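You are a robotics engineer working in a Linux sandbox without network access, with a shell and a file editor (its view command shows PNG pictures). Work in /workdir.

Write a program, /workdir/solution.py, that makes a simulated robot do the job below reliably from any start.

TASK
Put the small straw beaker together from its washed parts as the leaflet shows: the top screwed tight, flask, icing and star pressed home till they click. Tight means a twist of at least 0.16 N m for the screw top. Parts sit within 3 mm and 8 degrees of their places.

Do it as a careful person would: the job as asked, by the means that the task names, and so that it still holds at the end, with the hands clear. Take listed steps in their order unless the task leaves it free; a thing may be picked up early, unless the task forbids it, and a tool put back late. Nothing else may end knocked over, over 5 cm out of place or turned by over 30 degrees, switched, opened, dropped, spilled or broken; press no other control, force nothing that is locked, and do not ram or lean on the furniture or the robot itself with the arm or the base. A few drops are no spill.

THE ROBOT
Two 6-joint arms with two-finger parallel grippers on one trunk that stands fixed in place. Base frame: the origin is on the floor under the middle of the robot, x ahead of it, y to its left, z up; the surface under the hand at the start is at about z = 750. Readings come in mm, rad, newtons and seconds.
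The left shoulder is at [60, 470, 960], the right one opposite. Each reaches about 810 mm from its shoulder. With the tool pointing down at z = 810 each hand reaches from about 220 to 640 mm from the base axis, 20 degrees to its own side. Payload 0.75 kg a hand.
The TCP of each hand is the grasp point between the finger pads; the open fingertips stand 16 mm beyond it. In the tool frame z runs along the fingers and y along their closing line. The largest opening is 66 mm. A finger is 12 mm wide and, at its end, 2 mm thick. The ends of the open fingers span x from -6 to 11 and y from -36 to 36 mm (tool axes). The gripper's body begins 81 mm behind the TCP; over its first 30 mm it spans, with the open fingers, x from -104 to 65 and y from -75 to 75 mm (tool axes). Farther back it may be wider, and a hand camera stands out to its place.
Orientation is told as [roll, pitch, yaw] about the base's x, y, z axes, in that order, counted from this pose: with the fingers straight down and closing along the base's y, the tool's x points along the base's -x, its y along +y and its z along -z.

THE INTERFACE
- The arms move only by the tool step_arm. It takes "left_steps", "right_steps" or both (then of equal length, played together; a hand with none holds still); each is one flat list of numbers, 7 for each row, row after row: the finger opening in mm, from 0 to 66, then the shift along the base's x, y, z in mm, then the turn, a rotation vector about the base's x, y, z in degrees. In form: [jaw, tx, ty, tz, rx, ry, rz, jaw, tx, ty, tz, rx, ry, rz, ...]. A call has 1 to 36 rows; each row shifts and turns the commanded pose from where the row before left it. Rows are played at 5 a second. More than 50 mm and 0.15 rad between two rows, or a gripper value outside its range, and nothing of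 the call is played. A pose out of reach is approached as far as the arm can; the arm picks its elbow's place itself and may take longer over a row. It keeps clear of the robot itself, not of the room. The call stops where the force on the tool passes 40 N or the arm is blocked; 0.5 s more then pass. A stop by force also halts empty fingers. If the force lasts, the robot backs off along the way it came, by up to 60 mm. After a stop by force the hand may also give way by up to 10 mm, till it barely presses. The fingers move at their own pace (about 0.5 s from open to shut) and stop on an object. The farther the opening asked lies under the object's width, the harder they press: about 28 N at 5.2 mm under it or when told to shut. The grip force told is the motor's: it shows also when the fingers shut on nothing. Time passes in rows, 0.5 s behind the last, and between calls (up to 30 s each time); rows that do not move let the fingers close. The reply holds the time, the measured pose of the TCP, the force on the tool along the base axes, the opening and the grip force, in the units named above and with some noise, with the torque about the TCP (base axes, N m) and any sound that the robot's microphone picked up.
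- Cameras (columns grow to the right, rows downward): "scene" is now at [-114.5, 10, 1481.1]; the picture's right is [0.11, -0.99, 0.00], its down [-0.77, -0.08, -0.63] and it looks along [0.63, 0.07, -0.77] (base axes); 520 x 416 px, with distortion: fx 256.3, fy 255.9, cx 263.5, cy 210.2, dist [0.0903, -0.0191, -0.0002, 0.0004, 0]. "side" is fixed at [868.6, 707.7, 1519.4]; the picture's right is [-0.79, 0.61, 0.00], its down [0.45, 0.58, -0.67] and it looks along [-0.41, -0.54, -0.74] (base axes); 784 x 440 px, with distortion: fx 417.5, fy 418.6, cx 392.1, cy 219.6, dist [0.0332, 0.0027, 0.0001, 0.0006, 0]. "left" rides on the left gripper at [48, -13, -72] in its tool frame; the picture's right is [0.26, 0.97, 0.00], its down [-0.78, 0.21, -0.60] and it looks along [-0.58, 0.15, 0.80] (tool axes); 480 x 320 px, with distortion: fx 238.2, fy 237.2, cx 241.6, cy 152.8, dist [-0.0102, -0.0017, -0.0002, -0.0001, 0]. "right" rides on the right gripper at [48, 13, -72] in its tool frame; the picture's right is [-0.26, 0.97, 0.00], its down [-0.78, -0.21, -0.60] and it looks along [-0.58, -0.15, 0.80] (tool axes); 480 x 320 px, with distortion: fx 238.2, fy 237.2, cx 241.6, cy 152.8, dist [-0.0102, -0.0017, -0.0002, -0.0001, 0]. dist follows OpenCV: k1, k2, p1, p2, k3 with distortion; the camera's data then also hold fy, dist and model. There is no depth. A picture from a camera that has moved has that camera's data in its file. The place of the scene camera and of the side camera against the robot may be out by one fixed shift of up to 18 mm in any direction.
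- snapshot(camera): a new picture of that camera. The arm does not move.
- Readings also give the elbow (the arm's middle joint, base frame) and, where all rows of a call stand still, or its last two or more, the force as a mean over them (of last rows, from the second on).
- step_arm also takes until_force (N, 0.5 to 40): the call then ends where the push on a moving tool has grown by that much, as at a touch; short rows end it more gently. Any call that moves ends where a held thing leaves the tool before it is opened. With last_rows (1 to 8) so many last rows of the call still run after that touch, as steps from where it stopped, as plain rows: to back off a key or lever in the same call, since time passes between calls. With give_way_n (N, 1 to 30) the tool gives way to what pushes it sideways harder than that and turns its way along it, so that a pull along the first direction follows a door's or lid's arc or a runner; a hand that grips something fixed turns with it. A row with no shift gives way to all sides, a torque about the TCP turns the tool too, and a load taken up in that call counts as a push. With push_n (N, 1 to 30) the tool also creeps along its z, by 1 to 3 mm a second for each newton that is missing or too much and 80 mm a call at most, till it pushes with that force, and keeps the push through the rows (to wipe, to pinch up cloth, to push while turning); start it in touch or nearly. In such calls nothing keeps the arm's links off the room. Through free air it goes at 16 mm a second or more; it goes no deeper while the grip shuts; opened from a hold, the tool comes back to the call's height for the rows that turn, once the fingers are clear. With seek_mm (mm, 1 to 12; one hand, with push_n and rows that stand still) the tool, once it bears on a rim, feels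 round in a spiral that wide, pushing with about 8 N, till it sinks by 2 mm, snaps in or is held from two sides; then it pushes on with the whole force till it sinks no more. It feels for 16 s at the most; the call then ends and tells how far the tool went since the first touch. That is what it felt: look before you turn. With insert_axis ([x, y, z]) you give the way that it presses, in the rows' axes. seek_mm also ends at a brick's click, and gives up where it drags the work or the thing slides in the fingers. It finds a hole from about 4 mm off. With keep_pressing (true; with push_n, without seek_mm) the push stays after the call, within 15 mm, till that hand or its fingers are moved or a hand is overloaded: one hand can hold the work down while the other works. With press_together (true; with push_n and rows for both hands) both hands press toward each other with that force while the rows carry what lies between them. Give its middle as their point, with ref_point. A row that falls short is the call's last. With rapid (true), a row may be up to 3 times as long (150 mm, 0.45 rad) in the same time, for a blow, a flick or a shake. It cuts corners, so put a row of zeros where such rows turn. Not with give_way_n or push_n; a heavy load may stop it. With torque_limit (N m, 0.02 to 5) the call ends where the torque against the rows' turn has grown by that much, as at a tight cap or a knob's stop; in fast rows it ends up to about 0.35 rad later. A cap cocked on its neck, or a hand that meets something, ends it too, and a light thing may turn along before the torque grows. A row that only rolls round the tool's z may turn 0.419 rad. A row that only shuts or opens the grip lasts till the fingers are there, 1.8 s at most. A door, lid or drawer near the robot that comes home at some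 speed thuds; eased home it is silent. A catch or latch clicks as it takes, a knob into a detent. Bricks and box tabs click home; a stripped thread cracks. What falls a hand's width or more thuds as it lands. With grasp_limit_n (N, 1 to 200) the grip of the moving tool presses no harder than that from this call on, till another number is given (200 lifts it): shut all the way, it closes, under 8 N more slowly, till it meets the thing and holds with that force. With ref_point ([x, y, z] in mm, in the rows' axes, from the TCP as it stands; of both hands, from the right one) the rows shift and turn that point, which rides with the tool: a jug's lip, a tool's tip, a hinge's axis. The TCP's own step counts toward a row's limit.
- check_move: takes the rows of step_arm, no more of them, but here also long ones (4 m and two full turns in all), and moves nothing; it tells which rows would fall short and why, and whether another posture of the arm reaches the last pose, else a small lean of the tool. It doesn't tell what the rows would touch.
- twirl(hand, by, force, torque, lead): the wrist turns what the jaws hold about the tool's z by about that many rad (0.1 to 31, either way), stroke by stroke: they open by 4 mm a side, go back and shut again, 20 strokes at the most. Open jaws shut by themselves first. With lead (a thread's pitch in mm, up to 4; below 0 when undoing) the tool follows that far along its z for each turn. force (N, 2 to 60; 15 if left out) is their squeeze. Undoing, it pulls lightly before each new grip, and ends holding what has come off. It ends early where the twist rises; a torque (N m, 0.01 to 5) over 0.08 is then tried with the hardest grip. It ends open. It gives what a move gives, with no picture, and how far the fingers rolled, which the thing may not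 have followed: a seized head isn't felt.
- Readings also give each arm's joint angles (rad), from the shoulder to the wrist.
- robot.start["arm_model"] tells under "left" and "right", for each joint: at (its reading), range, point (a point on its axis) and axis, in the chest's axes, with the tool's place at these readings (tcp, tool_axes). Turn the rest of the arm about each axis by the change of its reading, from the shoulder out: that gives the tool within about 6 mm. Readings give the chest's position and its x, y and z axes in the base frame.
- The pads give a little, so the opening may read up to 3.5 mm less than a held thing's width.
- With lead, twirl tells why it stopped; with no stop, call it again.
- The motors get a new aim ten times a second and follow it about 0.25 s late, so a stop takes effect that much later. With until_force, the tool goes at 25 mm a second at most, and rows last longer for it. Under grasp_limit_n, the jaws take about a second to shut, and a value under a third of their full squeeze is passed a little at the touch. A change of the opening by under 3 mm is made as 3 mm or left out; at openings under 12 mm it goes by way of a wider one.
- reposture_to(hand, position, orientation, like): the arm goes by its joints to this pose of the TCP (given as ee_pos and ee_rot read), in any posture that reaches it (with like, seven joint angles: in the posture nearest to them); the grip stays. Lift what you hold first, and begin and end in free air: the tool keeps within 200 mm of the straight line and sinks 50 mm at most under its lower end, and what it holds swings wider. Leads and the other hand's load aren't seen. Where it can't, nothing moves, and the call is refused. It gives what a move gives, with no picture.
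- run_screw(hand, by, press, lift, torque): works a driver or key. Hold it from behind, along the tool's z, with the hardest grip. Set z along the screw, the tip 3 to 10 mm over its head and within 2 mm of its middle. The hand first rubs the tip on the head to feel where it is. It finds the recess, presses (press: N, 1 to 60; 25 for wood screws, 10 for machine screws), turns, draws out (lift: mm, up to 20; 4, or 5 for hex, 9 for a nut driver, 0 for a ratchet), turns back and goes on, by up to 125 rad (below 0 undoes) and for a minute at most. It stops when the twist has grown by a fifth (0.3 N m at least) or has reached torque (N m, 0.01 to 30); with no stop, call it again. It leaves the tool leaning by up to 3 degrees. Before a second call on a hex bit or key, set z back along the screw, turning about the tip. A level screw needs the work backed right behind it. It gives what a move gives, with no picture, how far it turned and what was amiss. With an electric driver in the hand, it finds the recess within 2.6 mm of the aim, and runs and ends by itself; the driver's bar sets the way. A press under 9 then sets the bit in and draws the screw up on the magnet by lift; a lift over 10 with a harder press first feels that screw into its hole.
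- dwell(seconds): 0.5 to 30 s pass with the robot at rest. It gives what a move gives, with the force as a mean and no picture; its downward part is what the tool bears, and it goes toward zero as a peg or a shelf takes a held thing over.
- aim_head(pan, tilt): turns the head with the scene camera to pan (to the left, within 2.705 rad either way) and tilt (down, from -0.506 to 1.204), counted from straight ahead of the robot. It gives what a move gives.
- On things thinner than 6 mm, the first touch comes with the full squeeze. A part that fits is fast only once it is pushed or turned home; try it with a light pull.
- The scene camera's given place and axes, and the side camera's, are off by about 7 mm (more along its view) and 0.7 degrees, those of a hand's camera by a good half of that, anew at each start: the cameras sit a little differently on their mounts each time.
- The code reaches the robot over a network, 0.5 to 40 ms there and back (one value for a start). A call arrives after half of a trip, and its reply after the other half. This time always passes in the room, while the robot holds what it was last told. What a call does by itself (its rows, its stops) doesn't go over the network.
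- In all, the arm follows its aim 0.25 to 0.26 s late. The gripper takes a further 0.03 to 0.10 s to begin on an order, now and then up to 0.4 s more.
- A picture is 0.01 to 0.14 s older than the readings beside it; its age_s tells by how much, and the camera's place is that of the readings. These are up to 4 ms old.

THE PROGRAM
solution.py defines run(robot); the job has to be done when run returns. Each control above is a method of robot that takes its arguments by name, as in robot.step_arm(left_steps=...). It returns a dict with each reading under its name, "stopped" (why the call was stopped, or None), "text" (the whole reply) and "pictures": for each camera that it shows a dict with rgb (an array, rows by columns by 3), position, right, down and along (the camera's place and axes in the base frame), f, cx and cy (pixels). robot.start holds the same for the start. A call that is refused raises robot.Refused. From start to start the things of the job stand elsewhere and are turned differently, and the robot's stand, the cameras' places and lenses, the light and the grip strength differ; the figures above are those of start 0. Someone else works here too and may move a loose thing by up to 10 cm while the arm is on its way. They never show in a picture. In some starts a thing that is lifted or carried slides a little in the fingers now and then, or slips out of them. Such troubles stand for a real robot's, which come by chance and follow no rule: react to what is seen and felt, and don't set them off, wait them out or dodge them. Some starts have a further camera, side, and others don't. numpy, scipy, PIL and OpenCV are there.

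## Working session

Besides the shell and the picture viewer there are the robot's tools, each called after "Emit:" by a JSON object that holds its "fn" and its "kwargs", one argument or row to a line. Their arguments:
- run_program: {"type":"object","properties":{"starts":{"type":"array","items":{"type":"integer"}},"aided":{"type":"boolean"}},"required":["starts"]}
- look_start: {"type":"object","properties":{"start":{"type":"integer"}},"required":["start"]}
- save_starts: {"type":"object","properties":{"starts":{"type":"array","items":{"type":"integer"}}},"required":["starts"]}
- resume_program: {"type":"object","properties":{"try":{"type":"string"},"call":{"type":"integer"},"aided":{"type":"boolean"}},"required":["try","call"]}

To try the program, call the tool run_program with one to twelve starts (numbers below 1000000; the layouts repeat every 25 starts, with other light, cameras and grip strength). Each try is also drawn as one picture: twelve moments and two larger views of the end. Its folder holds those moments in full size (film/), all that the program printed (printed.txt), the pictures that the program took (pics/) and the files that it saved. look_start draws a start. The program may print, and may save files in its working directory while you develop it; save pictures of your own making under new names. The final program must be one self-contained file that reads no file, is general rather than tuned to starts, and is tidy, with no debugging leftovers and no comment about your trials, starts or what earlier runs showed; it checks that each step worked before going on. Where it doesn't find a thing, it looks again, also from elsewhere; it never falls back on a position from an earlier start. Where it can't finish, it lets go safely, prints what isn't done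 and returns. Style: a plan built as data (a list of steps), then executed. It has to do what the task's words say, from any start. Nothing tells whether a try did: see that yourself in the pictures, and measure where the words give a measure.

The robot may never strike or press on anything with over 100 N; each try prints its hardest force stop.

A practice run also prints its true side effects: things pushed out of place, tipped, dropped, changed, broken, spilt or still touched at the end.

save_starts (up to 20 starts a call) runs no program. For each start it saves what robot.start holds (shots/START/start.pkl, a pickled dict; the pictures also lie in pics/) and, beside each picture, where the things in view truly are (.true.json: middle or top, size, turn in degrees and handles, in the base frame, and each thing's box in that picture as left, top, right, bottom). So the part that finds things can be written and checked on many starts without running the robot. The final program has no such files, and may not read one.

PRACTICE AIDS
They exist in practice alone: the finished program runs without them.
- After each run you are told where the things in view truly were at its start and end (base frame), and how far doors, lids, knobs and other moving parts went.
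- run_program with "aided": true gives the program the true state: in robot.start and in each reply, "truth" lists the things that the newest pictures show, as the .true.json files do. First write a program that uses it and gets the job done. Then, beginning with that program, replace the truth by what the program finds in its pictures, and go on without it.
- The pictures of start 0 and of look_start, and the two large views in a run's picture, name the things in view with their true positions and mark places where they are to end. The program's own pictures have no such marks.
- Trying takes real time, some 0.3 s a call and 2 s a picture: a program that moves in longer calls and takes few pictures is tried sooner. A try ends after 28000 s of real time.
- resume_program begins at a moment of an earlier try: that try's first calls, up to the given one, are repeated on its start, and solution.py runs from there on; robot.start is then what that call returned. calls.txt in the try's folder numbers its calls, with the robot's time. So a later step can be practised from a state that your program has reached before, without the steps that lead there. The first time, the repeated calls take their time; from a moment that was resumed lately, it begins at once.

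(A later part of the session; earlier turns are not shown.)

```bash
cd /workdir; cat src/e_motion.py
```

```text
# ---------------------------------------------------------------- moving the arms

JOINT_STIFFNESS = np.array([60, 350, 300, 15, 55, 15]) * 1000.0
JOINT_PLAY = np.array([7, 20, 12, 4, 2, 8]) / 1000.0
LEAST_SLACK = np.array([0.1, 0.05, 0.1, 0.1, 0.1, 0.1])
LINK_RADIUS = 45.0
PLATFORM_EDGE, PLATFORM_TOP = 186.0, 837.0
PARKED = {hand: joints_for(hand, frame((270, 440 * SIDE[hand], 1020), tool_rotation(-0.3 * SIDE[hand], 0.2))) for hand in HANDS}


class Setback(Exception):
    """Something did not go as planned; the step is taken again from a fresh look."""


class Slip(Setback):
    """What the fingers held has left them."""

    def __init__(self, message, arm):
        super().__init__(message)
        self.arm = arm


class Shortfall(Setback):
    """The arm did not get to where it was told to go."""


def strain(joints):
    """How awkward a posture is: next to a limit, stretched out, or with the wrist nearly straight."""
    if joints is None:
        return np.inf
    slack = np.minimum(joints - JOINT_LOW, JOINT_HIGH - joints)
    slack[1], slack[2], slack[4] = min(slack[1], joints[1] + 0.9), min(slack[2], joints[2] - 0.4), min(slack[4], joints[4] - 0.1)
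    if (slack < LEAST_SLACK).any():
        return np.inf
    return 0.03 * (slack ** -2.0).sum() + 0.15 * joints[3] ** 2 + 0.03 * joints[5] ** 2


def sag(joints):
    """How far the arm's weight bends its joints."""
    return np.array([0, 0.015, 0.01, 0, 0, 0])


def way_in(tool):
    """The direction in which a hand comes to its grasp: along its own axis, but steeper if that leans little."""
    return unit(tool[:3, 2] * [1, 1, 1.6])


def backed_off(tool, distance):
    return shifted(tool, -distance * way_in(tool))


def finger_distance(points, opening):
    """About how far points in the tool's frame are from the fingers."""
    x, y, z = points.T
    back, side = FINGER_TIP - z, np.abs(y) - opening / 2
    beyond = np.array([np.maximum(-back, back - 98),
                       np.maximum(-side, np.maximum(0.92 * (side - 1.8 - 0.44 * back), side - 28)),
                       np.maximum(np.maximum(0.94 * (-2.5 - 0.36 * back - x), 0.97 * (x - 9 - 0.24 * back)), np.abs(x) - 29)])
    return np.linalg.norm(np.maximum(beyond, 0), axis=0) + np.minimum(beyond.max(0), 0)


def box_distance(points):
    beyond = np.abs(points[:, None] - HAND_BOXES.mean(1)) - np.diff(HAND_BOXES, axis=1)[:, 0] / 2
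    return (np.linalg.norm(np.maximum(beyond, 0), axis=2) + np.minimum(beyond.max(2), 0)).min(1)


def link_distance(points, start, end):
    along = np.clip((points - start) @ (end - start) / ((end - start) @ (end - start)), 0, 1)
    return np.linalg.norm(points - start - along[:, None] * (end - start), axis=1) - LINK_RADIUS


def hand_corners(opening):
    tips = [(x, y * (opening / 2 + 1.8), FINGER_TIP) for x in (-2.5, 9) for y in (-1, 1)]
    knuckles = [(x, y * (opening / 2 + 28), -44) for x in (-29, 29) for y in (-1, 1)]
    return np.vstack([tips, knuckles, HAND_PIECES[0].mesh.vertices])


def platform_gap(points):
    return np.maximum(points[:, 2] - PLATFORM_TOP, points[:, 0] - PLATFORM_EDGE).min()


def headroom(points):
    """How high the lowest of the points is over the table or the robot's platform."""
    return min(points[:, 2].min() - TABLE, platform_gap(points))


class Room:
    """Points of everything that an arm has to keep clear of."""
    CELL, FAR = 24.0, 40.0

    def __init__(self, clouds):
        self.points = np.vstack([*clouds, (0, 0, -1000)])
        cells, self.cell_of = np.unique(np.round(self.points / self.CELL), axis=0, return_inverse=True)
        self.cells, self.tree = cells * self.CELL, cKDTree(self.points)

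    def gap(self, arm, joints, opening, load=None):
        """The least distance of the hand, the forearm and a load in the tool's frame from the points."""
        tool, elbow, wrist = arm.links(joints)

        def distance(points):
            local = apply(inverse(tool), points)
            bulky = np.minimum(box_distance(local), link_distance(points, elbow, wrist))
            return np.minimum(finger_distance(local, opening), bulky - np.clip(0.65 * bulky, 0, 6))

        rough = distance(self.cells)
        near = self.points[(rough < min(rough.min() + self.CELL, self.FAR) + self.CELL)[self.cell_of.ravel()]]
        gap = min(distance(near).min(initial=self.FAR), headroom(apply(tool, hand_corners(opening))))
        if load is not None:
            carried = apply(tool, load)
            gap = min(gap, headroom(carried), self.tree.query(carried, distance_upper_bound=self.FAR)[0].min())
        return gap

    def hides(self, eye, point, spare):
        """Whether something stands between the eye and the last stretch before the point."""
        ray = point + np.arange(spare, np.linalg.norm(eye - point), 6)[:, None] * unit(eye - point)
        return self.tree.query(ray, distance_upper_bound=10)[0].min(initial=10) < 10 or headroom(ray) < 25


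class Arm:
    """One arm: its calibration, what it was last told, and what it holds."""

    def __init__(self, rig, hand):
        self.rig, self.hand = rig, hand
        self.calibration = Calibration(hand)
        self.aim, self.slack, self.jaw = self.joints, np.zeros(6), OPEN
        self.way, self.drag = np.zeros(3), 0.0
        self.held = self.hold = None
        self.steadying = self.astray = False

    @property
    def posture(self):
        reading, hand = self.rig.reading, self.hand
        rotation = Rotation.from_euler("xyz", reading[f"{hand}_ee_rot"]).as_matrix() @ TOOL_DOWN
        return Posture(frame(reading[f"{hand}_ee_pos"], rotation), np.delete(reading[f"{hand}_joint angles"], 2),
                       reading[f"{hand}_width"])

    @property
    def joints(self):
        posture = self.posture
        exact = joints_for(self.hand, posture.pose)
        return exact if exact is not None and np.abs(exact - posture.joints).max() < 0.03 else posture.joints

    @property
    def pose(self):
        return self.calibration.tool(self.posture)

    @property
    def force(self):
        return np.array(self.rig.reading[f"{self.hand}_ft_force"])

    @property
    def held_pose(self):
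        return self.pose @ self.held.pose

    @property
    def load(self):
        return None if self.held is None else apply(self.held.pose, self.held.part.sparse)

    def links(self, joints):
        tool, elbow, wrist = forward(self.hand, joints + self.calibration.zeros())
        base = self.calibration.base()
        return base @ tool, apply(base, elbow), apply(base, wrist)

    def solve(self, pose):
        joints = joints_for(self.hand, inverse(self.calibration.base()) @ pose)
        return None if joints is None else joints - self.calibration.zeros()

    def cloud(self, joints=None):
        """Points of the hand, its load and the forearm, as the other arm has to respect them."""
        tool, elbow, wrist = self.links(self.joints if joints is None else joints)
        pieces = [HAND_PIECES[side].sparse + side * self.posture.width / 2 * Y for side in (-1, 0, 1)]
        pieces += [] if self.held is None else [self.load]
        girth = LINK_RADIUS * np.vstack([np.eye(3), -np.eye(3)])
        return np.vstack([apply(tool, np.vstack(pieces)), *(np.linspace(elbow, wrist, 12) + out for out in girth)])

    def follow(self, postures, pace=40.0, rest=0, **options):
        """Moves by the joints through the postures, at most pace mm a row."""
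        before, poses = self.aim, [forward(self.hand, self.aim)[0]]
        for start, end in zip([self.aim, *postures], postures):
            probes = [forward(self.hand, joints)[0] for joints in np.linspace(start, end, 9)]
            need = max(max(np.linalg.norm(b[:3, 3] - a[:3, 3]) / pace,
                           np.linalg.norm(rotvec_of(b[:3, :3] @ a[:3, :3].T)) / 0.14) for a, b in zip(probes, probes[1:]))
            count = int(max(8 * need, np.abs(end - start).max() / 0.16)) + 1
            poses += [forward(self.hand, joints)[0] for joints in np.linspace(start, end, count + 1)[1:]]
            self.aim, self.slack = end, np.clip(self.slack + end - start, -JOINT_PLAY / 2, JOINT_PLAY / 2)
        poses += poses[-1:] * rest
        rows = [[self.jaw, *(b - a)[:3, 3], *rotvec_of(b[:3, :3] @ a[:3, :3].T) / DEG] for a, b in zip(poses, poses[1:])]
        for first in range(0, len(rows), 36):
            steps = {f"{self.hand}_steps": np.ravel(rows[first:first + 36]).tolist()}
            reply = self.rig.call("step_arm", **steps, **options)
            if reply is None or "out of reach" in reply["text"]:
                self.aim, self.astray = before if len(rows) == 1 else self.joints - sag(self.joints), True
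                raise Shortfall(f"the {self.hand} arm fell short")
            if reply["stopped"]:
                self.aim = self.joints
                message = f"the {self.hand} arm was stopped: {reply['stopped']}"
                raise Slip(message, self) if "left the tool" in message else Setback(message)
        if np.abs(self.joints - self.aim).max() > 0.25:
            self.aim, self.astray = self.joints - sag(self.joints), True
            raise Shortfall(f"the {self.hand} arm is not where it was sent")

    def settle(self):
        """Tells the arm outright the pose that it stands in, so that later rows count from a known one."""
        joints = self.joints
        pose = forward(self.hand, joints - sag(joints))[0]
        self.astray = not self.rig.call(
            "reposture_to", hand=self.hand, position=pose[:3, 3].tolist(), like=np.insert(joints, 2, 0).tolist(),
            orientation=Rotation.from_matrix(pose[:3, :3] @ TOOL_DOWN).as_euler("xyz").tolist())
        self.aim = self.aim if self.astray else joints - sag(joints)

    def set_jaw(self, opening, squeeze=200):
        self.jaw = float(opening)
        self.follow([], rest=3, grasp_limit_n=squeeze)

    def nudge(self, point, shift, twist=np.zeros(3), push=np.zeros(3)):
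        """Shifts the aim, turns it about a point of the tool and adds a push there, taking up the joints' play."""
        aim = self.links(self.aim)[0]
        rotation = turn(twist) @ aim[:3, :3]
        joints = self.solve(frame(apply(aim, point) + shift - rotation @ point, rotation))
        if joints is None or np.abs(joints - self.aim).max() > 0.6:
            raise Setback(f"the {self.hand} arm is at the end of its reach")
        levers = [apply(self.links(self.aim + 1e-4 * joint)[0], point) - apply(aim, point) for joint in np.eye(6)]
        change = joints - self.aim + 1e4 * np.dot(levers, push) / JOINT_STIFFNESS
        play = (np.sign(change) * JOINT_PLAY / 2 - self.slack) * np.minimum(np.abs(change) / 0.002, 1)
        self.follow([self.aim + change + play], pace=20)

    def miss(self, goal, point, way):
        """How far the point still has to go along the way, how far it is off that line, and the turn to make."""
        pose = self.pose
        miss = apply(goal, point) - apply(pose, point)
        twist = rotvec_of(goal[:3, :3] @ pose[:3, :3].T)
        return miss @ way, miss - (miss @ way) * way, twist * (np.linalg.norm(twist) > 0.7 * DEG)

    def glide(self, goal, way, point=np.zeros(3), within=1.5, pace=20.0, feel=7.0):
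        """Steers a point of the tool along a line to the goal; gives the distance left if it met something.

        That is where the push has grown by feel over the drag of the joints, as last felt going this way.
        """
        if way @ self.way < 0.95:
            self.way, self.drag = way, -self.force @ way + 8
        stalled = False
        for _ in range(60):
            ahead, aside, twist = self.miss(goal, point, way)
            off = np.linalg.norm(aside)
            note(f"   glide ahead {ahead:.1f} off {np.round(aside, 1)} twist {np.linalg.norm(twist) / DEG:.1f} push {-self.force @ way:.1f}")  #dbg
            if ahead < 0.7 and off < within:
                break
            step = np.clip(0.7 * (ahead - 1), 1.0, pace)
            if stalled:
                self.nudge(point, step * way)
            else:
                step *= ahead >= 0.7 and off < within + 0.25 * ahead
                self.nudge(point, 0.7 * aside + step * way, 0.5 * twist)
            left, push = self.miss(goal, point, way)[0], -self.force @ way
            stalled = step > 0 and left > 0.7 and ahead - left < 0.3 * step
            freely = ahead - left > max(0.7 * step, 0.8)
            if push > self.drag + feel * (1 + freely):
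                self.nudge(point, -0.5 * step * way)
                note(f"   met at {left:.1f} push {push:.1f} free {self.drag:.1f}")  #dbg
                return max(left, 0.1)
            if freely:
                self.drag = min(push, self.drag + 1)
        return 0.0

    def press(self, goal, point, force):
        """Pushes a point of the tool straight down, ever harder, till a click, a slip past the goal or that force."""
        start, added = self.force[2], 0
        while added < 2 * force and self.force[2] < min(start + force, 33) and not self.rig.clicks:
            ahead, aside, twist = self.miss(goal, point, -Z)
            if ahead < -5:
                break
            try:
                self.nudge(point, 0.5 * aside, 0.4 * twist, -3 * Z)
            except Shortfall:
                return
            added += 3
            note(f"   press {added} left {self.miss(goal, point, -Z)[0]:.1f} off {np.round(aside, 1)} force {self.force}")  #dbg
        self.nudge(point, np.zeros(3), push=np.clip(self.force[2] - start, 0, added) * Z)

    def roll(self, angle, pitch=0.0):
        """Rolls the hand clockwise, following a thread of that pitch down; gives the twist against it, in N m."""
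        joints = self.solve(shifted(self.links(self.aim)[0], -pitch * angle / (2 * np.pi) * Z))
        self.follow([joints - SIDE[self.hand] * angle * np.eye(6)[5]])
        return self.rig.reading[f"{self.hand}_wrist_torque"][2]

    def back_away(self):
        """Draws the fingers out the way that they would come in."""
        tool = self.pose
        self.glide(backed_off(tool, 22), -way_in(tool), np.array([FINGER_MIDDLE, 0, FINGER_TIP]), within=4, pace=8, feel=20)
        joints = self.solve(backed_off(tool, 60))
        self.follow([self.raised(self.aim, 30) if strain(joints) == np.inf else joints - sag(joints)], pace=15, rest=1)

    def raised(self, joints, height):
        """A posture with the tool higher, and nearer to the shoulder if need be."""
        pose = self.links(joints)[0]
        inward = unit((SHOULDER[self.hand] - pose[:3, 3]) * [1, 1, 0])
        for pull in (0, 0.3, 0.7):
            higher = self.solve(shifted(pose, height * (Z + pull * inward)))
            if strain(higher) < np.inf and np.abs(higher - joints).max() < 1.2:
                return higher
        return joints - height / 500 * np.eye(6)[1]

    def route(self, goal, room):
        """Postures that lead to the goal clear of the room, and well above the table between the ends."""
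        ends, load, opening = [self.joints, goal], self.load, self.posture.width
        extent = hand_corners(opening) if load is None else np.vstack([hand_corners(opening), load])
        tools = [self.links(joints)[0] for joints in ends]
        gaps = np.array([room.gap(self, joints, opening, load) for joints in ends])
        heights = np.array([headroom(apply(tool, extent)) for tool in tools])

        def clear(start, end):
            count = int(np.abs(end - start) @ [30, 30, 25, 10, 12, 6]) + 2
            for share in np.random.default_rng(0).permutation(np.linspace(0, 1, count)):
                joints = start + share * (end - start)
                tool = self.links(joints)[0]
                away = np.array([(tool - near)[:3, 3] for near in tools])
                floor = min(100, *(heights - 6 + 0.5 * np.linalg.norm(away[:, :2], axis=1)))
                margin = min(22, *(gaps - 3 + 0.12 * np.linalg.norm(away, axis=1)))
                if headroom(apply(tool, extent)) < floor or room.gap(self, joints, opening, load) < margin:
                    return False
            return True

        if clear(*ends):
            return [goal]
        random, trees = np.random.default_rng(0), [[[end]] for end in ends]
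        for attempt in range(500):
            mine, theirs, scale = trees[attempt % 2], trees[1 - attempt % 2], min(attempt / 40, 1)
            path = mine[int(len(mine) * random.random() ** 2)]
            stop = self.raised(path[-1], random.uniform(40 - 40 * scale, 110))
            stop = stop + scale * (random.uniform(0, 0.5) * (PARKED[self.hand] - stop) * (random.random(6) < 0.6)
                                   + random.normal(size=6) * [0.08, 0.06, 0.1, 0.1, 0.1, 0.2])
            if strain(stop) < np.inf and clear(path[-1], stop):
                mine.append([*path, stop])
                for rest in sorted(theirs, key=lambda rest: np.abs(rest[-1] - stop).sum())[:2]:
                    if clear(stop, rest[-1]):
                        return shortened([*path, stop, *rest[::-1]][::1 - attempt % 2 * 2], clear)
        return None


def shortened(path, clear):
    """The stops after the path's start, without those that can be passed by."""
    if len(path) == 1:
        return []
    farthest = next(k for k in range(len(path) - 1, 0, -1) if k == 1 or clear(path[0], path[k]))
    return [path[farthest], *shortened(path[farthest:], clear)]


class Rig:
    """The robot, its latest readings and what it has heard."""

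    def __init__(self, robot):
        self.robot, self.reading, self.clicks = robot, robot.start, 0
        self.arms = {hand: Arm(self, hand) for hand in HANDS}
        for hand, arm in self.arms.items():
            view = self.view(hand, robot.start)
            arm.calibration.told_mount = inverse(arm.posture.pose) @ view.told
            calibrate_mount(view)

    def call(self, control, **arguments):
        """The reply to a control; None if it was refused."""
        try:
            self.reading = getattr(self.robot, control)(**arguments)
        except self.robot.Refused as refusal:
            print(f"{control} was refused: {refusal}")
            note(f"REFUSED {control}: {refusal}")  #dbg
            return None
        self.listen(self.reading)
        log_reply(self.reading, self, arguments)  #dbg
        return self.reading

    def listen(self, reply):
        self.clicks += any(line.startswith("heard") and ("click" in line or "snap" in line) for line in reply["text"].splitlines())

    def view(self, hand, reply=None):
        reply = reply or self.robot.snapshot(camera=hand)
        self.listen(reply)
        log_view(self, hand, reply)  #dbg
        return View(hand, reply["pictures"][hand], {name: arm.posture for name, arm in self.arms.items()},
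                    {name: arm.calibration for name, arm in self.arms.items()})
```

```bash
cd /workdir; cat src/f_grasp.py; sed -n 1,300p src/g_job.py
```

```text
# ---------------------------------------------------------------- choosing grasps and viewpoints


@dataclass
class Hold:
    """A way to hold a part: its pose in the tool's frame."""
    grip: Grip
    pose: np.ndarray
    lean: float = 0.0
    spin: float = 0.0


@dataclass
class Move:
    """A grasp, and the pose that the part is to be set down in; stopovers are given if that is not yet its place."""
    cost: float
    part: Part
    arm: Arm
    hold: Hold
    opening: float
    place: np.ndarray
    stopovers: list = None


def holds_of(grips):
    for grip in grips:
        for lean, spin in itertools.product(grip.leans, grip.spins):
            rotation = turn(grip.cant * DEG * Y) @ tool_rotation(spin * DEG, lean * DEG)
            contact = [grip.aside, grip.across, grip.height] + grip.closing * rotation[:, 1]
            tool = frame(contact - rotation @ grip.pad, rotation)
            yield Hold(grip, inverse(tool), lean, spin)


def best_opening(arm, joints, width, room, extras=(8, 14, 24)):
    """The opening round a part of that width that leaves the most room, and that room."""
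    openings = sorted({min(OPEN, width + extra) for extra in extras}, reverse=True)
    gaps = [room.gap(arm, joints, opening) for opening in openings]
    best = int(np.argmax(np.round(gaps)))
    return openings[best], gaps[best]


def best_place(arm, part, hold, places, rise, room, margin=0.8):
    """The cost and the pose of the place that suits the hold best, coming down from rise above it."""
    options, across = [], heading(hold.pose[1, :2])
    for cost, place in places:
        lying = not part.symmetry and abs(place[2, 2]) < 0.99
        for spin in (-across, np.pi - across) if lying else (0,):
            tool = place @ frame(rotation=turn(spin * Z)) @ inverse(hold.pose)
            low, high = arm.solve(tool), arm.solve(shifted(tool, (rise + 15) * Z))
            if max(strain(low), strain(high)) < np.inf and np.abs(high - low).max() < 1.0:
                cramped = (max(28 - platform_gap(apply(tool, HAND_PIECES[0].mesh.vertices)), 0) / 10) ** 2
                options.append((cost + cramped + max(strain(low), strain(high)), tool @ hold.pose, low, high))
    load = apply(hold.pose, part.sparse)
    for cost, place, low, high in sorted(options, key=lambda option: option[0]):
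        opening = hold.grip.width + (0 if hold.grip.closing else 4)
        if (min(room.gap(arm, joints, opening) for joints in (low, (low + high) / 2)) > margin
                and room.gap(arm, high, opening, load) > 6):
            return cost, place
    return np.inf, None


def placer(part, places, rise, others):
    """best_place for a given arm and hold, worked out once; holds that differ by a round part's spin count as one."""
    room, known = Room(others), {}

    def placing(arm, hold):
        key = (arm.hand, id(hold.grip), hold.lean, hold.spin * bool(part.symmetry))
        if key not in known:
            known[key] = best_place(arm, part, hold, places, rise, room)
        return known[key]

    return placing


def best_grasp(arms, body, grips, others, placing=lambda arm, hold: (0, None), upright=1):
    """The best way to take hold of the body, counting in what placing it will cost; None if there is none.

    upright is how much it matters that the fingers lie along the part's axis.
    """
    options = []
    for hold in holds_of(grips):
        tool = body.pose @ inverse(hold.pose)
        if tool[2, 2] < 0.05 and abs(tool[2, 1]) < 0.55:
            for arm in arms:
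                joints = arm.solve(tool)
                leaning = upright * ((hold.lean / 40) ** 2 + (hold.lean < 0) * 0.5) + (1 - upright) * 3 * (1 + tool[2, 2])
                options.append((hold.grip.cost + leaning + strain(joints) + 12 * tool[2, 1] ** 2, arm, hold, tool, joints))
    own = apply(body.pose, body.part.cloud)
    room, whole = Room(others), Room([*others, own])
    best = Move(np.inf, body.part, None, None, 0, None)
    for cost, arm, hold, tool, joints in sorted(options, key=lambda option: option[0]):
        if cost >= best.cost:
            break
        if strain(arm.solve(backed_off(tool, 60))) == np.inf or whole.gap(arm, joints, hold.grip.width + 6) < 0.3:
            continue
        further, place = placing(arm, hold)
        if cost + further >= best.cost:
            continue
        opening, gap = best_opening(arm, joints, hold.grip.width, whole)
        above = [arm.solve(backed_off(tool, distance)) for distance in (12, 30, 60)]
        gap = min(gap, room.gap(arm, joints, hold.grip.width) + 1, *(whole.gap(arm, each, opening) for each in above))
        if gap >= 0.5 and cost + further + 4 / gap < best.cost:
            best = Move(cost + further + 4 / gap, body.part, arm, hold, opening, place)
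    return best if best.arm else None


def vantages(arm, point, room, elevation, distances):
    """For each heading the best posture from which the arm's camera sees the point: (cost, heading, joints)."""
    camera, found = arm.calibration.mount()[:3, 3], []
    for yaw in np.arange(-180, 180, 15) * DEG:
        options = []
        for ray, slope, distance in itertools.product((18, 28, 38), (-8, 0, 10, 20), distances):
            rotation = tool_rotation(yaw, (90 - elevation - slope - ray) * DEG)
            eye = point - distance * rotation @ [-np.sin(ray * DEG), 0, np.cos(ray * DEG)]
            joints = arm.solve(frame(eye - rotation @ (camera * [1, 0, 1]), rotation))
            options.append((strain(joints) + distance / 50 + (slope / 14) ** 2 + (ray == 18), joints, eye))
        for cost, joints, eye in sorted(options, key=lambda option: option[0]):
            if cost < np.inf and room.gap(arm, joints, OPEN) > 24 and not room.hides(eye, point, 48):
                found.append((cost, yaw, joints))
                break
    return found


def two_vantages(arm, point, room, elevation, distances):
    """Two postures that see the point from different sides, the nearer one first; none if it is hidden."""
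    pairs = [(a[0] + b[0] + 3 / (np.sin(a[1] - b[1]) ** 2 + 0.01), a[2], b[2])
             for a, b in itertools.combinations_with_replacement(vantages(arm, point, room, elevation, distances), 2)]
    return sorted(min(pairs, key=lambda pair: pair[0], default=[])[1:], key=lambda joints: np.abs(joints - arm.joints).sum())


# ---------------------------------------------------------------- the plan


@dataclass
class Step:
    """A part goes down onto another one, or onto the table.

    gate is its height over that one where the two meet, within how well it has to be aimed there, seat
    where it ends, slides how far over the seat the fingers leave it. It has to point along the in_line parts.
    """
    part: str
    onto: str = None
    gate: float = 0.0
    within: float = 0.45
    seat: float = 0.0
    slides: float = 0.0
    finish: str = None
    in_line: tuple = ()


@dataclass
class Alignment:
    """A part that is free to swing round the beaker's axis is checked against others, and brought in line with them."""
    part: str
    in_line: tuple


PLAN = [
    Step("boot"),
    Step("flask", "boot", gate=35.3, within=0.8, seat=5, finish="click"),
    Step("band", "flask", gate=108, seat=30.3, slides=70),
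    Step("collar", "flask", gate=133, seat=109.5),
    Step("sieve", "flask", gate=134, within=0.6, seat=38.8, slides=13),
    Step("seal", "sieve", gate=101, seat=97.6, slides=2, finish="square"),
    Step("top", "seal", gate=4.8, within=0.6, seat=-18.4, slides=6, finish="screw"),
    Step("straw", "top", gate=39, seat=-67.5),
    Step("loop", "top", gate=39, seat=27.4, in_line=("collar",)),
    Step("icing", "straw", gate=125, seat=100, finish="click"),
    Step("star", "straw", gate=139, seat=119, finish="click", in_line=("loop",)),
    Alignment("loop", ("star",)),
    Alignment("collar", ("loop", "star")),
]
ATTEMPTS = 7


# ---------------------------------------------------------------- the table and what is on it

SURVEY = {  # x, y, z of the hand, and the heading and lean of its fingers in degrees
    "left": [(360, 140, 980, -60, 30), (240, 220, 1020, -20, 0), (470, 220, 980, 40, 30), (510, 300, 1020, 60, 0),
             (510, 540, 1020, -60, 0), (240, 620, 1020, -20, 0)],
    "right": [(280, -60, 1020, 80, 0), (440, -140, 1020, -40, 0), (480, -140, 980, 40, 30), (510, -300, 1020, 60, 0),
              (240, -460, 980, 80, 30), (300, -360, 990, -10, 15)]}
STANDING = (6, 6, 1.0, 0.7 * DEG, 0.7 * DEG, 0.1 * DEG)
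SEATED = (0.6, 0.6, 0.4, 0.2 * DEG, 0.2 * DEG, 4 * DEG)
FRESH = (3, 3, 4, 3 * DEG, 3 * DEG, 6 * DEG)
LESS_SURE = (7, 7, 7, 3, 3, 3)


def around(point, radius):
    return np.maximum(point[:2] - radius, WHOLE_TABLE[0]), np.minimum(point[:2] + radius, WHOLE_TABLE[1])


def steadied(body, before):
    """The body's pose; a round one is spun back about its axis to how it was taken to lie before."""
    pose = body.pose
    if body.part.symmetry:
        return pose
    return frame(pose[:3, 3], swing(before[:3, 2], pose[:3, 2]) @ before[:3, :3])


class Bench:
    """Knows where the things are, looks at them and gets the arms about between them."""

    def __init__(self, robot):
        self.rig = Rig(robot)
        self.arms = list(self.rig.arms.values())
        self.things, self.last_seen, self.built = {}, {}, {}
        self.rounds = itertools.count()

    def other(self, arm):
        return self.rig.arms[OTHER[arm.hand]]

    def free_arms(self):
        return [arm for arm in self.arms if arm.held is None and not arm.steadying]

    def clouds(self, *without):
        return [apply(body.pose, body.part.cloud) for name, body in self.things.items() if name not in without]

    def lose(self, name):
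        self.last_seen[name] = self.things.pop(name).pose

    def park(self, arm):
        self.travel(arm, PARKED[arm.hand])

    def make_way(self, arm, *goals):
        """Parks the other arm if it is near any of the arm's goals."""
        other = self.other(arm)
        room = Room([other.cloud()])
        if other in self.free_arms() and min(room.gap(arm, goal, OPEN, arm.load) for goal in goals) < 18:
            self.park(other)

    def travel(self, arm, goal):
        if strain(goal) == np.inf:
            raise Setback(f"the {arm.hand} arm cannot reach there")
        if arm.astray:
            arm.settle()
        other, parking = self.other(arm), goal is PARKED[arm.hand]
        if not parking:
            self.make_way(arm, goal)
        path = arm.route(goal, Room([*self.clouds(), other.cloud()]))
        if path is None and other in self.free_arms() and not parking:
            self.park(other)
            path = arm.route(goal, Room([*self.clouds(), other.cloud()]))
        if path is None:
            raise Setback(f"the {arm.hand} arm finds no free way")
        arm.follow([joints - sag(joints) for joints in path], pace=40 if arm.held is None else 30, rest=2)

    def look_round(self):
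        """Views of the whole table; each further round takes them from somewhat different places."""
        varied = next(self.rounds)
        views, random = [], np.random.default_rng(varied)
        for arm in self.free_arms():
            arm.jaw = OPEN
            for station in SURVEY[arm.hand]:
                for attempt in range(30):
                    x, y, z, yaw, lean = station + random.normal(size=5) * [40, 40, 15, 35, 8] * (varied + attempt > 0)
                    joints = arm.solve(frame((x, y, z), tool_rotation(yaw * DEG, lean * DEG)))
                    if strain(joints) < np.inf and z > 960 and Room(self.clouds()).gap(arm, joints, OPEN) > 24:
                        self.travel(arm, joints)
                        views.append(self.rig.view(arm.hand))
                        break
        return views

    def look_at(self, arm, point, elevation, distances=(180, 220, 270, 330), keep_clear=()):
        """Two views of a point, from different sides."""
        views, arm.jaw = [], OPEN
        if self.other(arm) in self.free_arms() and np.linalg.norm(self.other(arm).pose[:3, 3] - point) < 220:
            self.park(self.other(arm))
        room = Room([*self.clouds(), self.other(arm).cloud(), *keep_clear])
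        for joints in two_vantages(arm, point, room, elevation, distances):
            self.travel(arm, joints)
            views.append(self.rig.view(arm.hand))
            views[-1].spread *= LESS_SURE
        return views

    def glance(self, arm):
        """A view from each hand as it stands; the given one's is the surer."""
        views = [self.rig.view(each.hand) for each in (arm, self.other(arm))]
        views[1].spread *= LESS_SURE
        return views

    def nearest_free_arm(self, point):
        return min(self.free_arms(), key=lambda arm: np.linalg.norm(SHOULDER[arm.hand] - point))

    def survey(self):
        """Looks over the whole table, finds the things and calibrates the arms on them."""
        for arm in self.arms:
            arm.settle()
        views = []
        for _ in range(3):
            views += self.look_round()
            self.things = find_things(views)
            if len(self.things) == len(PARTS):
                break

    def board_at(self, pose):
        """The board and what lies on it, as they are once it has been moved to that pose."""
        poses = {name: inverse(self.things["board"].pose) @ body.pose for name, body in self.things.items() if name not in self.built}
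        return {name: Body(PARTS[name], pose @ own) for name, own in poses.items() if (np.abs(own[:2, 3]) < BOARD_HALF).all()}

    def follow_board(self, views):
        """Notes where the loose board has got to, if the views show that."""
        board, others = self.things.get("board"), self.things.values()
        still = fitted(views, board.anew(RACKED), others, (5, 3, 2)) if board else 1
        if still > 0.7:
            return
        guesses = [Body(board.part, shifted(board.pose, 12 * way)) for way in (0 * X, X, -X, Y, -Y)]
        guesses += filter(None, [len(views) > 2 and still < 0.3 and locate_board(views)])
        merits = [fitted(views, guess, others) - min(np.linalg.norm(guess.centre - board.centre) / 200, 0.1) for guess in guesses]
        if max(merits) > max(still + 0.06, 0.5):
            self.things.update(self.board_at(guesses[np.argmax(merits)].pose))
            note(f"  board moved from {board.centre.round()} to {self.things['board'].centre.round()} true {DBG['truth'].get('board', {}).get('centre')}")  #dbg

    def identify(self, views, name, area):
        """Looks for a loose or racked part in the views, and notes where it is."""
        self.follow_board(views)
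        racked = name in ON_BOARD and "board" in self.things and locate_racked(views, name, self.things)
        body = racked or locate(views, PARTS[name], self.things, area)
        if body:
            self.things[name] = body
        return body

    def look_for(self, name):
        """Looks for a part round where it was last, and then all over the table; tells whether it was found."""
        views = []
        if name in self.last_seen:
            point = apply(self.last_seen[name], PARTS[name].mesh.centre) * [1, 1, 0] + (TABLE + 20) * Z
            views = self.look_at(self.nearest_free_arm(point), point, 60, (280, 330, 380))
            if views and self.identify(views, name, around(point, 190)):
                return True
        for _ in range(2):
            views += self.look_round()
            if self.identify(views, name, WHOLE_TABLE):
                return True
        return False

    def measure(self, views, bodies):
        matches = refine(views, bodies, [*self.things.values(), *(arm.held for arm in self.arms if arm.held)])
        sketch(self, views, matches, bodies)  #dbg
        return matches

    def measure_beaker(self, views, *fresh):
        """Measures the beaker as a whole, with parts just put on it and whatever the hands hold; again if it has shifted.

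        Gives the share of the outline that was borne out for the beaker and for each of the parts.
        """
        before, held = dict(self.things), [arm.held for arm in self.arms]
        for _ in range(3):
            shift = (self.things["boot"].pose - before["boot"].pose)[:3, 3] * [1, 1, 0]
            self.things.update({name: Body(PARTS[name], shifted(before[name].pose, shift)) for name in (*self.built, *fresh)})
            for arm, body in zip(self.arms, held):
                arm.held = body and body.anew(HELD)
            seen = self.fit_beaker(views, fresh)
            if np.linalg.norm(self.things["boot"].x[:2]) < 3:
                break
        return seen

    def fit_beaker(self, views, fresh):
        before = self.things["boot"].pose
        for view in views:
            view.x[:] = 0
        boot = Body(PARTS["boot"], frame(before[:3, 3] * [1, 1, 0] + TABLE * Z), STANDING)
        stand = inverse(frame(before[:3, 3], swing(Z, before[:3, 2])))
        for name in fresh:
            self.things[name] = Body(PARTS[name], stand @ self.things[name].pose, FRESH, base=boot)
        for name, height in self.built.items():
            seat = frame(height * Z, turn(heading(self.things[name].pose[:, 0]) * Z))
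            self.things[name] = Body(PARTS[name], seat, SEATED, base=boot)
        self.things["boot"] = boot
        beaker = [self.things[name] for name in self.built]
        others = [*(arm.held for arm in self.arms if arm.held), *(self.things[name] for name in fresh)]
        matches = self.measure(views, [*others, *beaker])
        return {"beaker": support(matches, *beaker or others),
                **{body.part.name: support(matches, body) for body in [*beaker, *others]}}

    def trace_beaker(self, views):
        """Searches the views for the beaker within a hand's width of where it stood; tells whether it is there."""
        before, random = dict(self.things), np.random.default_rng(0)
        foot = before["boot"].pose[:3, 3] * [1, 1, 0] + TABLE * Z
        known = {name: body for name, body in before.items() if name not in self.built}
        known.update({arm.hand: arm.held for arm in self.arms if arm.held})
        terms = []
        for name in [name for name in ("boot", "flask", "band", "collar", "top", "icing") if name in self.built]:
            points = random.permutation(apply(before[name].pose, PARTS[name].sparse) - foot)[:40]
            terms.append(([Evidence(view, PARTS[name], known.values()) for view in views], points, np.ones(len(points))))
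        boot = locate(views, PARTS["boot"], known, around(foot, 130)) if len(terms) == 1 else None
        stand = boot.pose if boot else sweep(terms, (*(foot[:2] - 130), -np.pi / 2), (*(foot[:2] + 130), np.pi / 2))
        self.things.update({name: Body(PARTS[name], stand @ frame(-foot) @ before[name].pose) for name in self.built})
        agreed = self.measure_beaker(views)["beaker"]
        note(f"  traced beaker to {self.things['boot'].pose[:3, 3].round()} from {foot.round()} {agreed:.2f}")  #dbg
        if agreed < 0.5:
            self.things = before
        return agreed >= 0.5

    def check_beaker(self, views, least=0.45):
        """Measures the beaker; if it is not where it was, looks for it farther afield and has the step taken anew."""
        before, held = dict(self.things), [arm.held for arm in self.arms]
        seen = self.measure_beaker(views)
        if seen["beaker"] >= least:
            return seen
        self.things, point = before, before["boot"].pose[:3, 3] + 50 * Z
        for arm, body in zip(self.arms, held):
            arm.held = body
        found = self.trace_beaker(views)
        for arm in self.free_arms():
            found = found or self.trace_beaker(self.look_at(arm, point, 40, (300, 350, 400)))
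        for arm, body in zip(self.arms, held):
            arm.held = body
        raise Setback("the beaker has been moved" if found else "the beaker is not seen standing")

    def look_before(self, arm, name):
        """Measures the part before the hand, or looks for it nearby; gives it, or None if it is not in view."""
        views, seen = [self.rig.view(arm.hand)], self.things[name].anew(LOOSE)
        agreed = support(self.measure(views, [seen]), seen)
        unmoved = agreed > 0.38 and np.linalg.norm(seen.x[:2]) < 4
        if not (unmoved and name in ON_BOARD):
            self.follow_board(views)
        if unmoved or agreed > 0.55:
            self.things[name] = Body(seen.part, steadied(seen, seen.home))
            return seen
        self.lose(name)
        return self.identify(views, name, around(seen.centre, 130))

    def look_in_hand(self, arm, views=()):
        """Measures how the part sits in the fingers, where it may have swivelled, slid or given way."""
        views, held, pad = views or [self.rig.view(arm.hand)], arm.held, arm.hold.grip.pad
        squashes = {held.x[6], 0.08, 0.16, 0.24} if held.part.soft else {0}
        best = (-1, None)
```

```bash
cd /workdir; sed -n 300,640p src/g_job.py
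```

```text
        best = (-1, None)
        for swivel, slide in sorted(itertools.product(range(-36, 37, 12), (0, 5, -4)), key=lambda at: abs(at[0]) + 2 * abs(at[1])):
            moved = frame(pad + slide * Z, turn(swivel * DEG * Y)) @ frame(-pad) @ held.pose
            for squash in squashes:
                guess = Body(held.part, moved, HELD, arm.hand, squash)
                best = max(best, (support(refine(views, [guess], []), guess), guess), key=lambda pair: pair[0])
            if best[0] > 0.75:
                break
        arm.held = best[1].anew(HELD)
        if support(self.measure(views, [arm.held]), arm.held) < 0.3:
            arm.held = held
            if abs(arm.posture.width - arm.hold.grip.width) > 6 or arm.posture.width < 1:
                raise Slip(f"the {held.part.name} is not in the fingers", arm)

    def free_spots(self, name, room, xs, ys):
        """Points on the table with their distances from other things, where that is more than room."""
        spots = np.array([(x, y, TABLE) for x in range(*xs, 10) for y in range(*ys, 10)])
        gaps = cKDTree(Room(self.clouds(name)).points[:, :2]).query(spots[:, :2])[0]
        return spots[gaps > room], gaps[gaps > room]

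    def building_spots(self):
        """Free spots that both hands reach, best first, as (cost, point)."""
        spots, gaps = self.free_spots("boot", 46, (300, 460), (-160, 220))
        reaches = np.sort([np.linalg.norm((spots - SHOULDER[hand])[:, :2], axis=1) for hand in HANDS], axis=0)
        costs = (np.maximum(100 - gaps, 0) / 18) ** 2 + (np.maximum(reaches[1] - 530, 0) / 28) ** 2
        return [(costs[k], spots[k]) for k in np.argsort(costs) if reaches[0, k] < 550]

    def spare_poses(self, part):
        """The ways that a part can be laid down on a free spot to the left, in the middle or to the right."""
        spots, gaps = self.free_spots(part.name, part.mesh.radius + 15, (300, 560), (-300, 560))
        costs = [np.maximum(part.mesh.radius + 70 - gaps, 0) * 4 + np.linalg.norm(spots[:, :2] - (400, 280 * side), axis=1) / 2
                 for side in (1, 0, -1)]
        return [shifted(resting(part, tilt, yaw * DEG, 0), spots[cost.argmin()])
                for cost in costs if len(cost) for tilt in part.rests for yaw in range(0, 360, 30)]


# ---------------------------------------------------------------- handling the parts

HOVER = 16.0
PINCH, SLIDE, SEAL_BORE = 4.7, 1.0, 16.9
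HOPS = 4
SCREWING_HEIGHT, PITCH, TIGHT = 30.0, 3.0, 0.28
STROKES, ROLL_RANGE = 7, 2.65
STEADYING = [Grip(height, 52, 12, 40) for height in (80, 86)]
AWKWARD = 14.0
BOARD_DRAW = 30.0
COCKED = 17 * DEG
IN_LINE, LONGEST_SWING = 4.5 * DEG, 14 * DEG


class Job(Bench):
    """Carries out the steps of the plan."""

    def __init__(self, robot):
        super().__init__(robot)
        self.tight, self.presses, self.board_drawn, self.setback = False, 0, False, None

    def places(self, step):
        """The poses that the step's part may end in, with their costs, and how high it has to come in."""
        if step.onto is None:
            return [(cost, frame(spot, turn(yaw * DEG * Z))) for cost, spot in self.building_spots()[:3]
                    for yaw in range(0, 360, 20)], 40
        onto = self.things[step.onto].pose
        seat = apply(onto, step.gate * Z) + (step.seat + step.slides - step.gate) * Z
        peak = max(apply(self.things[name].pose, PARTS[name].mesh.vertices)[:, 2].max() for name in self.built)
        if step.part == "collar":
            yaws = [(abs(off) / 8, (line + off) * DEG) for line in (0, 180) for off in (0, -15, 15, -30, 30)]
        elif step.in_line:
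            yaws = [(0, heading(self.things[step.in_line[0]].pose[:, 0]) + flip) for flip in (0, np.pi)]
            yaws = [(0, yaw + dbg_yaw(step)) for _, yaw in yaws]  #dbg
        else:
            yaws = [(0, yaw * DEG) for yaw in range(0, 360, 10)]
        return [(cost, frame(seat, turn(yaw * Z))) for cost, yaw in yaws], peak - seat[2] + HOVER

    def stopovers(self, name, places=None, rise=0):
        """Poses on the table from which a part can be taken again, to one of the places if given, with what that costs."""
        part, others = PARTS[name], self.clouds(name)
        placing = placer(part, places, rise, others) if places else lambda arm, hold: (0, None)
        moves = [(best_grasp(self.arms, Body(part, pose), part.grips, others, placing), pose) for pose in self.spare_poses(part)]
        return [(move.cost, pose) for move, pose in moves if move]

    def shift(self, name, stopovers, *without, brushing=0.0):
        """The best grasp that takes a part to one of the stopovers, or None; brushing counts the things that much less tall."""
        body = self.things[name]
        others = [cloud - brushing * (cloud - TABLE) * Z for cloud in self.clouds(name, *without)]
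        grips = [*body.part.grips, *body.part.shifting]
        move = best_grasp(self.arms, body, grips, others, placer(body.part, stopovers, 30, others), upright=0)
        return move and replace(move, stopovers=stopovers)

    def draw_board_aside(self, step, stopovers):
        """Once in the job, slides the board a little by its post if that lets a hand at the step's part; tells whether it did."""
        if "board" not in self.things or self.board_drawn:
            return False
        before, board = dict(self.things), self.things["board"]
        move = best_grasp(self.arms, board, board.part.shifting, self.clouds("board"), upright=0)
        for angle in (180, 135, 225, 90, 270, 0) if move else ():
            way = turn(angle * DEG * Z) @ X
            moved = self.board_at(shifted(board.pose, BOARD_DRAW * way))
            self.things.update(moved)
            cloud = apply(moved["board"].pose, board.part.cloud)
            helps = Room(self.clouds(*moved)).tree.query(cloud)[0].min() > 8 and self.shift(step.part, stopovers)
            self.things.update(before)
            if helps:
                break
        else:
            return False
        arm, self.board_drawn = move.arm, True
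        note(f"pick board {arm.hand} cost {move.cost:.1f} lean {move.hold.lean} way {way.round(1)}")  #dbg
        arm.jaw = OPEN
        self.travel(arm, arm.solve(backed_off(board.pose @ inverse(move.hold.pose), 60)))
        self.follow_board([self.rig.view(arm.hand)])
        self.close_on(arm, self.things["board"].pose @ inverse(move.hold.pose), move)
        held = inverse(arm.pose) @ self.things["board"].pose
        arm.glide(shifted(arm.pose, BOARD_DRAW * way), way, move.hold.grip.pad, within=3, pace=6, feel=15)
        self.things.update(self.board_at(shifted(self.things["board"].pose, (arm.pose @ held - self.things["board"].pose)[:3, 3] * [1, 1, 0])))
        arm.set_jaw(OPEN)
        arm.back_away()
        self.follow_board(self.glance(arm))
        return True

    def choose_move(self, step):
        """The grasp for the step's part: straight to its place or, failing a good one, to a better lie on the table.

        If there is neither, a part or the board is got out of its way, or at last a grasp with less room to spare is taken.
        """
        body, others = self.things[step.part], self.clouds(step.part)
        places, rise = self.places(step)
        move = best_grasp(self.arms, body, body.part.grips, others, placer(body.part, places, rise, others))
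        if move and move.cost < AWKWARD:
            return move
        stopovers = self.stopovers(step.part, places, rise)
        detour = self.shift(step.part, stopovers)
        if detour or move:
            return detour if move is None or detour and detour.cost < move.cost - 2 else move
        loose = [name for name, thing in self.things.items() if thing.part.grips and name not in (step.part, *self.built)]
        for name in sorted(loose, key=lambda name: np.linalg.norm(self.things[name].centre - body.centre))[:3]:
            if self.shift(step.part, stopovers, name):
                away = [(cost, pose) for cost, pose in self.stopovers(name) if np.linalg.norm(pose[:3, 3] - body.centre) > 220]
                move = self.shift(name, away)
                if move:
                    return move
        if self.draw_board_aside(step, stopovers):
            return self.choose_move(step)
        for brushing in (0.08, 0.16):
            move = self.shift(step.part, stopovers, brushing=brushing)
            if move:
                return move
        self.lose(step.part)
        raise Setback(f"no hand can take the {step.part} to its place")

    def approach(self, step):
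        """Brings a hand before the part to be taken next and measures it there; gives the move and the pose to shut in."""
        for _ in range(4):
            move = self.choose_move(step)
            arm, name = move.arm, move.part.name
            before = self.things[name].pose
            tool = before @ inverse(move.hold.pose)
            note(f"pick {name} {arm.hand} cost {move.cost:.1f} direct {not move.stopovers} lean {move.hold.lean} open {move.opening} tool z {tool[:3, 2].round(2)} q {np.degrees(arm.solve(tool)).round()}")  #dbg
            self.make_way(arm, arm.solve(tool))
            arm.jaw = OPEN
            self.travel(arm, arm.solve(backed_off(tool, 60)))
            seen = self.look_before(arm, name)
            if seen:
                now = steadied(seen, before) @ inverse(move.hold.pose)
                if np.linalg.norm(now[:3, 3] - tool[:3, 3]) < 15 and np.linalg.norm(rotvec_of(now[:3, :3] @ tool[:3, :3].T)) < 0.25:
                    return move, now
            elif not self.look_for(name):
                break
        raise Setback(f"the {step.part} is not found where it was seen")

    def close_on(self, arm, tool, move):
        """Goes the last stretch to a grasp and shuts the fingers."""
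        grip, way = move.hold.grip, way_in(tool)
        arm.jaw = move.opening
        arm.glide(backed_off(tool, grip.depth + 14), way, grip.pad, within=0.9)
        if arm.glide(tool, way, grip.pad, within=1.2, pace=6) > 3:
            raise Setback("the fingers met something on their way")
        arm.set_jaw(0, grip.squeeze)
        note(f" shut {arm.posture.width} force {self.rig.reading[arm.hand + '_gripper_force']} at {arm.miss(tool, grip.pad, way)[:2]}")  #dbg
        if not max(0.65 * grip.width - 2, 0.8) < arm.posture.width < grip.width + 6:
            raise Setback("the fingers missed")

    def widen_gap(self, arm, astride, pad):
        """Pushes the seal against its peg from behind, which doubles the gap on the other side."""
        arm.jaw = 49
        arm.glide(shifted(astride, 9 * Z), -Z, pad, within=1.2)
        arm.glide(astride, -Z, pad, within=1.5, pace=5)
        arm.glide(shifted(astride, 6.6 * astride[:3, 1]), astride[:3, 1], pad, within=1.5, pace=3, feel=3)
        peek(self, arm.hand, 'pushed')  #dbg
        arm.set_jaw(57)
        arm.glide(shifted(arm.pose, 11 * Z), Z, pad, within=3, pace=8)

    def slide_into_gap(self, arm, goal, pad):
        """Sets the inner fingertip down on the peg's edge and slides it outward till it sinks; tells whether it did."""
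        outward = unit(goal[:3, 1] * [1, 1, 0])
        landing = shifted(goal, -SLIDE * outward)
        arm.glide(shifted(landing, 4.5 * Z), -Z, pad, within=0.6, pace=2)
        arm.glide(landing, -Z, pad, within=1.2, pace=1.5, feel=3.5)
        for pulls in range(16):
            ahead, aside, _ = arm.miss(goal, pad, -Z)
            note(f"   slide ahead {ahead:.1f} out {-aside @ outward:.1f} side {np.cross(aside, outward)[2]:.1f} push {arm.force[2] - arm.drag:.1f} pull {arm.force @ outward:.1f}")  #dbg
            if ahead < 0.7 or aside @ outward < -2:
                break
            arm.nudge(pad, 1.2 * outward - 0.5 * Z * (arm.force[2] < arm.drag + 1.5))
        arm.nudge(pad, -0.5 * pulls * outward)
        for _ in range(4):
            ahead, aside, _ = arm.miss(goal, pad, -Z)
            note(f"   sink ahead {ahead:.1f} out {-aside @ outward:.1f} side {np.cross(aside, outward)[2]:.1f} push {arm.force[2] - arm.drag:.1f} pull {arm.force @ outward:.1f}")  #dbg
            if ahead < 0.3:
                break
            arm.nudge(pad, -0.8 * Z)
        return ahead < 1.0

    def pinch(self, arm, tool, move):
        """Takes the seal by the top of its wall, with the corner of one fingertip inside it."""
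        grip, outward, first = move.hold.grip, tool[:3, 1], self.things["seal"].centre
        deep = shifted(tool, -PINCH * Z)
        if first[2] > TABLE + ON_BOARD["seal"][2, 3] - 4:
            self.widen_gap(arm, shifted(deep, -grip.closing * outward), grip.pad)
        arm.jaw = 9
        for _ in range(2):
            arm.glide(shifted(deep, self.things["seal"].centre - first + 7 * Z), -Z, grip.pad, within=1.2)
            seen = self.things["seal"].anew(LOOSE)
            if support(self.measure([self.rig.view(arm.hand)], [seen]), seen) < 0.4:
                break
            self.things["seal"] = Body(seen.part, steadied(seen, seen.home))
            goal = shifted(deep, seen.centre - first + (arm.posture.width / 2 + SEAL_BORE - grip.closing) * outward)
            sunk = self.slide_into_gap(arm, goal, grip.pad)
            note(f" pinch attempt {arm.miss(goal, grip.pad, -Z)[0]:.1f} out {-arm.miss(goal, grip.pad, -Z)[1] @ outward:.1f} w {arm.posture.width}"); peek(self, arm.hand, 'pinch')  #dbg
            if sunk:
                arm.set_jaw(0)
                note(f" pinched {arm.posture.width} at {arm.miss(goal, grip.pad, -Z)[:2]}")  #dbg
                break
            arm.glide(shifted(goal, 9 * Z), Z, grip.pad, within=2, pace=4)
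        if not 1 < arm.posture.width < 5:
            raise Setback("the fingers missed")

    def pick(self, step):
        """Takes up the step's part, or one that is in its way; gives the move."""
        move, tool = self.approach(step)
        arm, part = move.arm, move.part
        (self.pinch if part.name == "seal" else self.close_on)(arm, tool, move)
        arm.held, arm.hold = Body(part, inverse(arm.pose) @ self.things.pop(part.name).pose, HELD, arm.hand), move.hold
        self.lift(arm)
        self.rig.clicks = self.presses = 0
        self.look_in_hand(arm)
        return move

    def lift(self, arm):
        """Raises the held part straight up till it is off whatever it stands on or in."""
        own, others = apply(arm.held_pose, arm.held.part.cloud), Room(self.clouds()).points
        within = cKDTree(own[:, :2]).query(others[:, :2], distance_upper_bound=8)[0] < 8
        height = np.clip(others[within, 2].max(initial=0) - own[:, 2].min() + 9, 14, 130)
        arm.glide(shifted(arm.pose, height * Z), Z, arm.hold.grip.pad, within=4, pace=10, feel=18)
        arm.follow([arm.raised(arm.aim, 30)], pace=15, rest=1)

    def choose_place(self, arm, places, rise):
        hold = Hold(arm.hold.grip, arm.held.pose)
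        return best_place(arm, arm.held.part, hold, places, rise, Room(self.clouds()), -2)[1]

    def set_down(self, arm, places=()):
        """Puts what the hand holds on the table: in the best of the places, or else anywhere free."""
        place = self.choose_place(arm, places, 30)
        if place is None:
            place = self.choose_place(arm, [(0, pose) for pose in self.spare_poses(arm.held.part)], 30)
        if place is None:
            raise Setback(f"the {arm.held.part.name} cannot be laid down as it is held")
        self.travel(arm, arm.solve(shifted(place, 45 * Z) @ inverse(arm.held.pose)))
        self.look_in_hand(arm)
        arm.glide(shifted(place, -1.5 * Z) @ inverse(arm.held.pose), -Z, arm.hold.grip.pad, within=3, pace=12, feel=5)
        self.let_go(arm)

    def let_go(self, arm, slides=0.0):
        """Opens the fingers where the part is and backs away from it."""
        body = Body(arm.held.part, shifted(arm.held_pose, -slides * Z))
        self.things[body.part.name], arm.held = body, None
        extras = (5,) if arm.hold.grip.corner else (5, 8, 14, 24)
        arm.set_jaw(best_opening(arm, arm.joints, arm.hold.grip.width, Room(self.clouds()), extras)[0])
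        arm.back_away()

    def line_up(self, arm, step):
        """Measures the held part and the beaker together, from two sides with the free hand's camera."""
        onto = self.things[step.onto].pose
        lowered = arm.cloud() - (arm.held_pose[2, 3] - onto[2, 3] - step.seat - step.slides) * Z
        views = self.look_at(self.other(arm), apply(onto, step.gate * Z) + 8 * Z, 26, keep_clear=[lowered])
        views.append(self.rig.view(arm.hand))
        held, seen = arm.held, self.check_beaker(views)
        for chosen in (views[-1:], views[:-1]):
            if seen[step.part] < 0.55:
                arm.held = held
                self.look_in_hand(arm, chosen)
                seen = self.measure_beaker(views)
        if seen[step.part] < 0.4:
            self.set_down(arm)
            raise Setback(f"the {step.part} could not be made out in the fingers")

    def work_down(self, arm, seated):
        """Lowers a part that is through its gate; where it catches, eases it up and tries a little to the side."""
        foot, aside = arm.held.pose[:3, 3], np.zeros(3)
        for hop in range(HOPS):
            left = arm.glide(shifted(seated, aside - Z), -Z, foot, within=2.5, pace=3.5, feel=3.5)
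            note(f" hop attempt {hop}: {left:.1f}")  #dbg
            if left < 6 or hop == HOPS - 1:
                return
            peek(self, self.other(arm).hand, 'hop')  #dbg
            aside, drag = turn(2.4 * hop * Z) @ X, arm.drag
            arm.glide(shifted(seated, aside + (left + 1.5) * Z), Z, foot, within=1.2, pace=2)
            arm.way, arm.drag = -Z, drag

    def insert(self, arm, step):
        """Brings the held part over the beaker and lowers it to its seat; gives the tool's pose for that."""
        places, rise = self.places(step)
        for over in (14, 0):
            place = self.choose_place(arm, places, rise + over - 14)
            if place is not None:
                break
        else:
            self.set_down(arm, self.stopovers(step.part, places, rise))
            raise Setback(f"the {step.part} sat too badly in the fingers")
        self.travel(arm, arm.solve(shifted(place, (rise + over + 1) * Z) @ inverse(arm.held.pose)))
        arm.glide(shifted(place, rise * Z) @ inverse(arm.held.pose), -Z, arm.held.pose[:3, 3], within=2)
        for attempt in range(4):
            self.line_up(arm, step)
            places, rise = self.places(step)
            place = min((pose for _, pose in places), key=lambda pose: angle_between(pose[:3, 0], place[:3, 0]))
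            if not step.in_line:
                place = frame(place[:3, 3], swing(arm.held_pose[:3, 2], Z) @ arm.held_pose[:3, :3])
            foot, seated = arm.held.pose[:3, 3], place @ inverse(arm.held.pose)
            gate = apply(self.things[step.onto].pose, step.gate * Z)[2]
            if arm.hold.grip.closing:
                seated = shifted(seated, max(gate + 1.5 - apply(seated, hand_corners(0))[:, 2].min(), 0) * Z)
            travel = max(gate - apply(seated, foot)[2], 0)
            seated = shifted(seated, dbg_offset(step))  #dbg
            arm.glide(shifted(seated, (travel + 3) * Z), -Z, foot, within=step.within, pace=10)
            arm.glide(shifted(seated, max(travel - 4, 0) * Z), -Z, foot, within=0.7 if step.slides else 1.5, pace=2, feel=5)
            left = arm.miss(seated, foot, -Z)[0]
            note(f" {step.part} attempt {attempt}: {left:.1f} of {travel:.1f} left; {arm.miss(seated, foot, -Z)[1].round(1)}")  #dbg
            if left < max(travel - 2.5, 2):
                if travel > 8:
                    self.work_down(arm, seated)
                return seated
```

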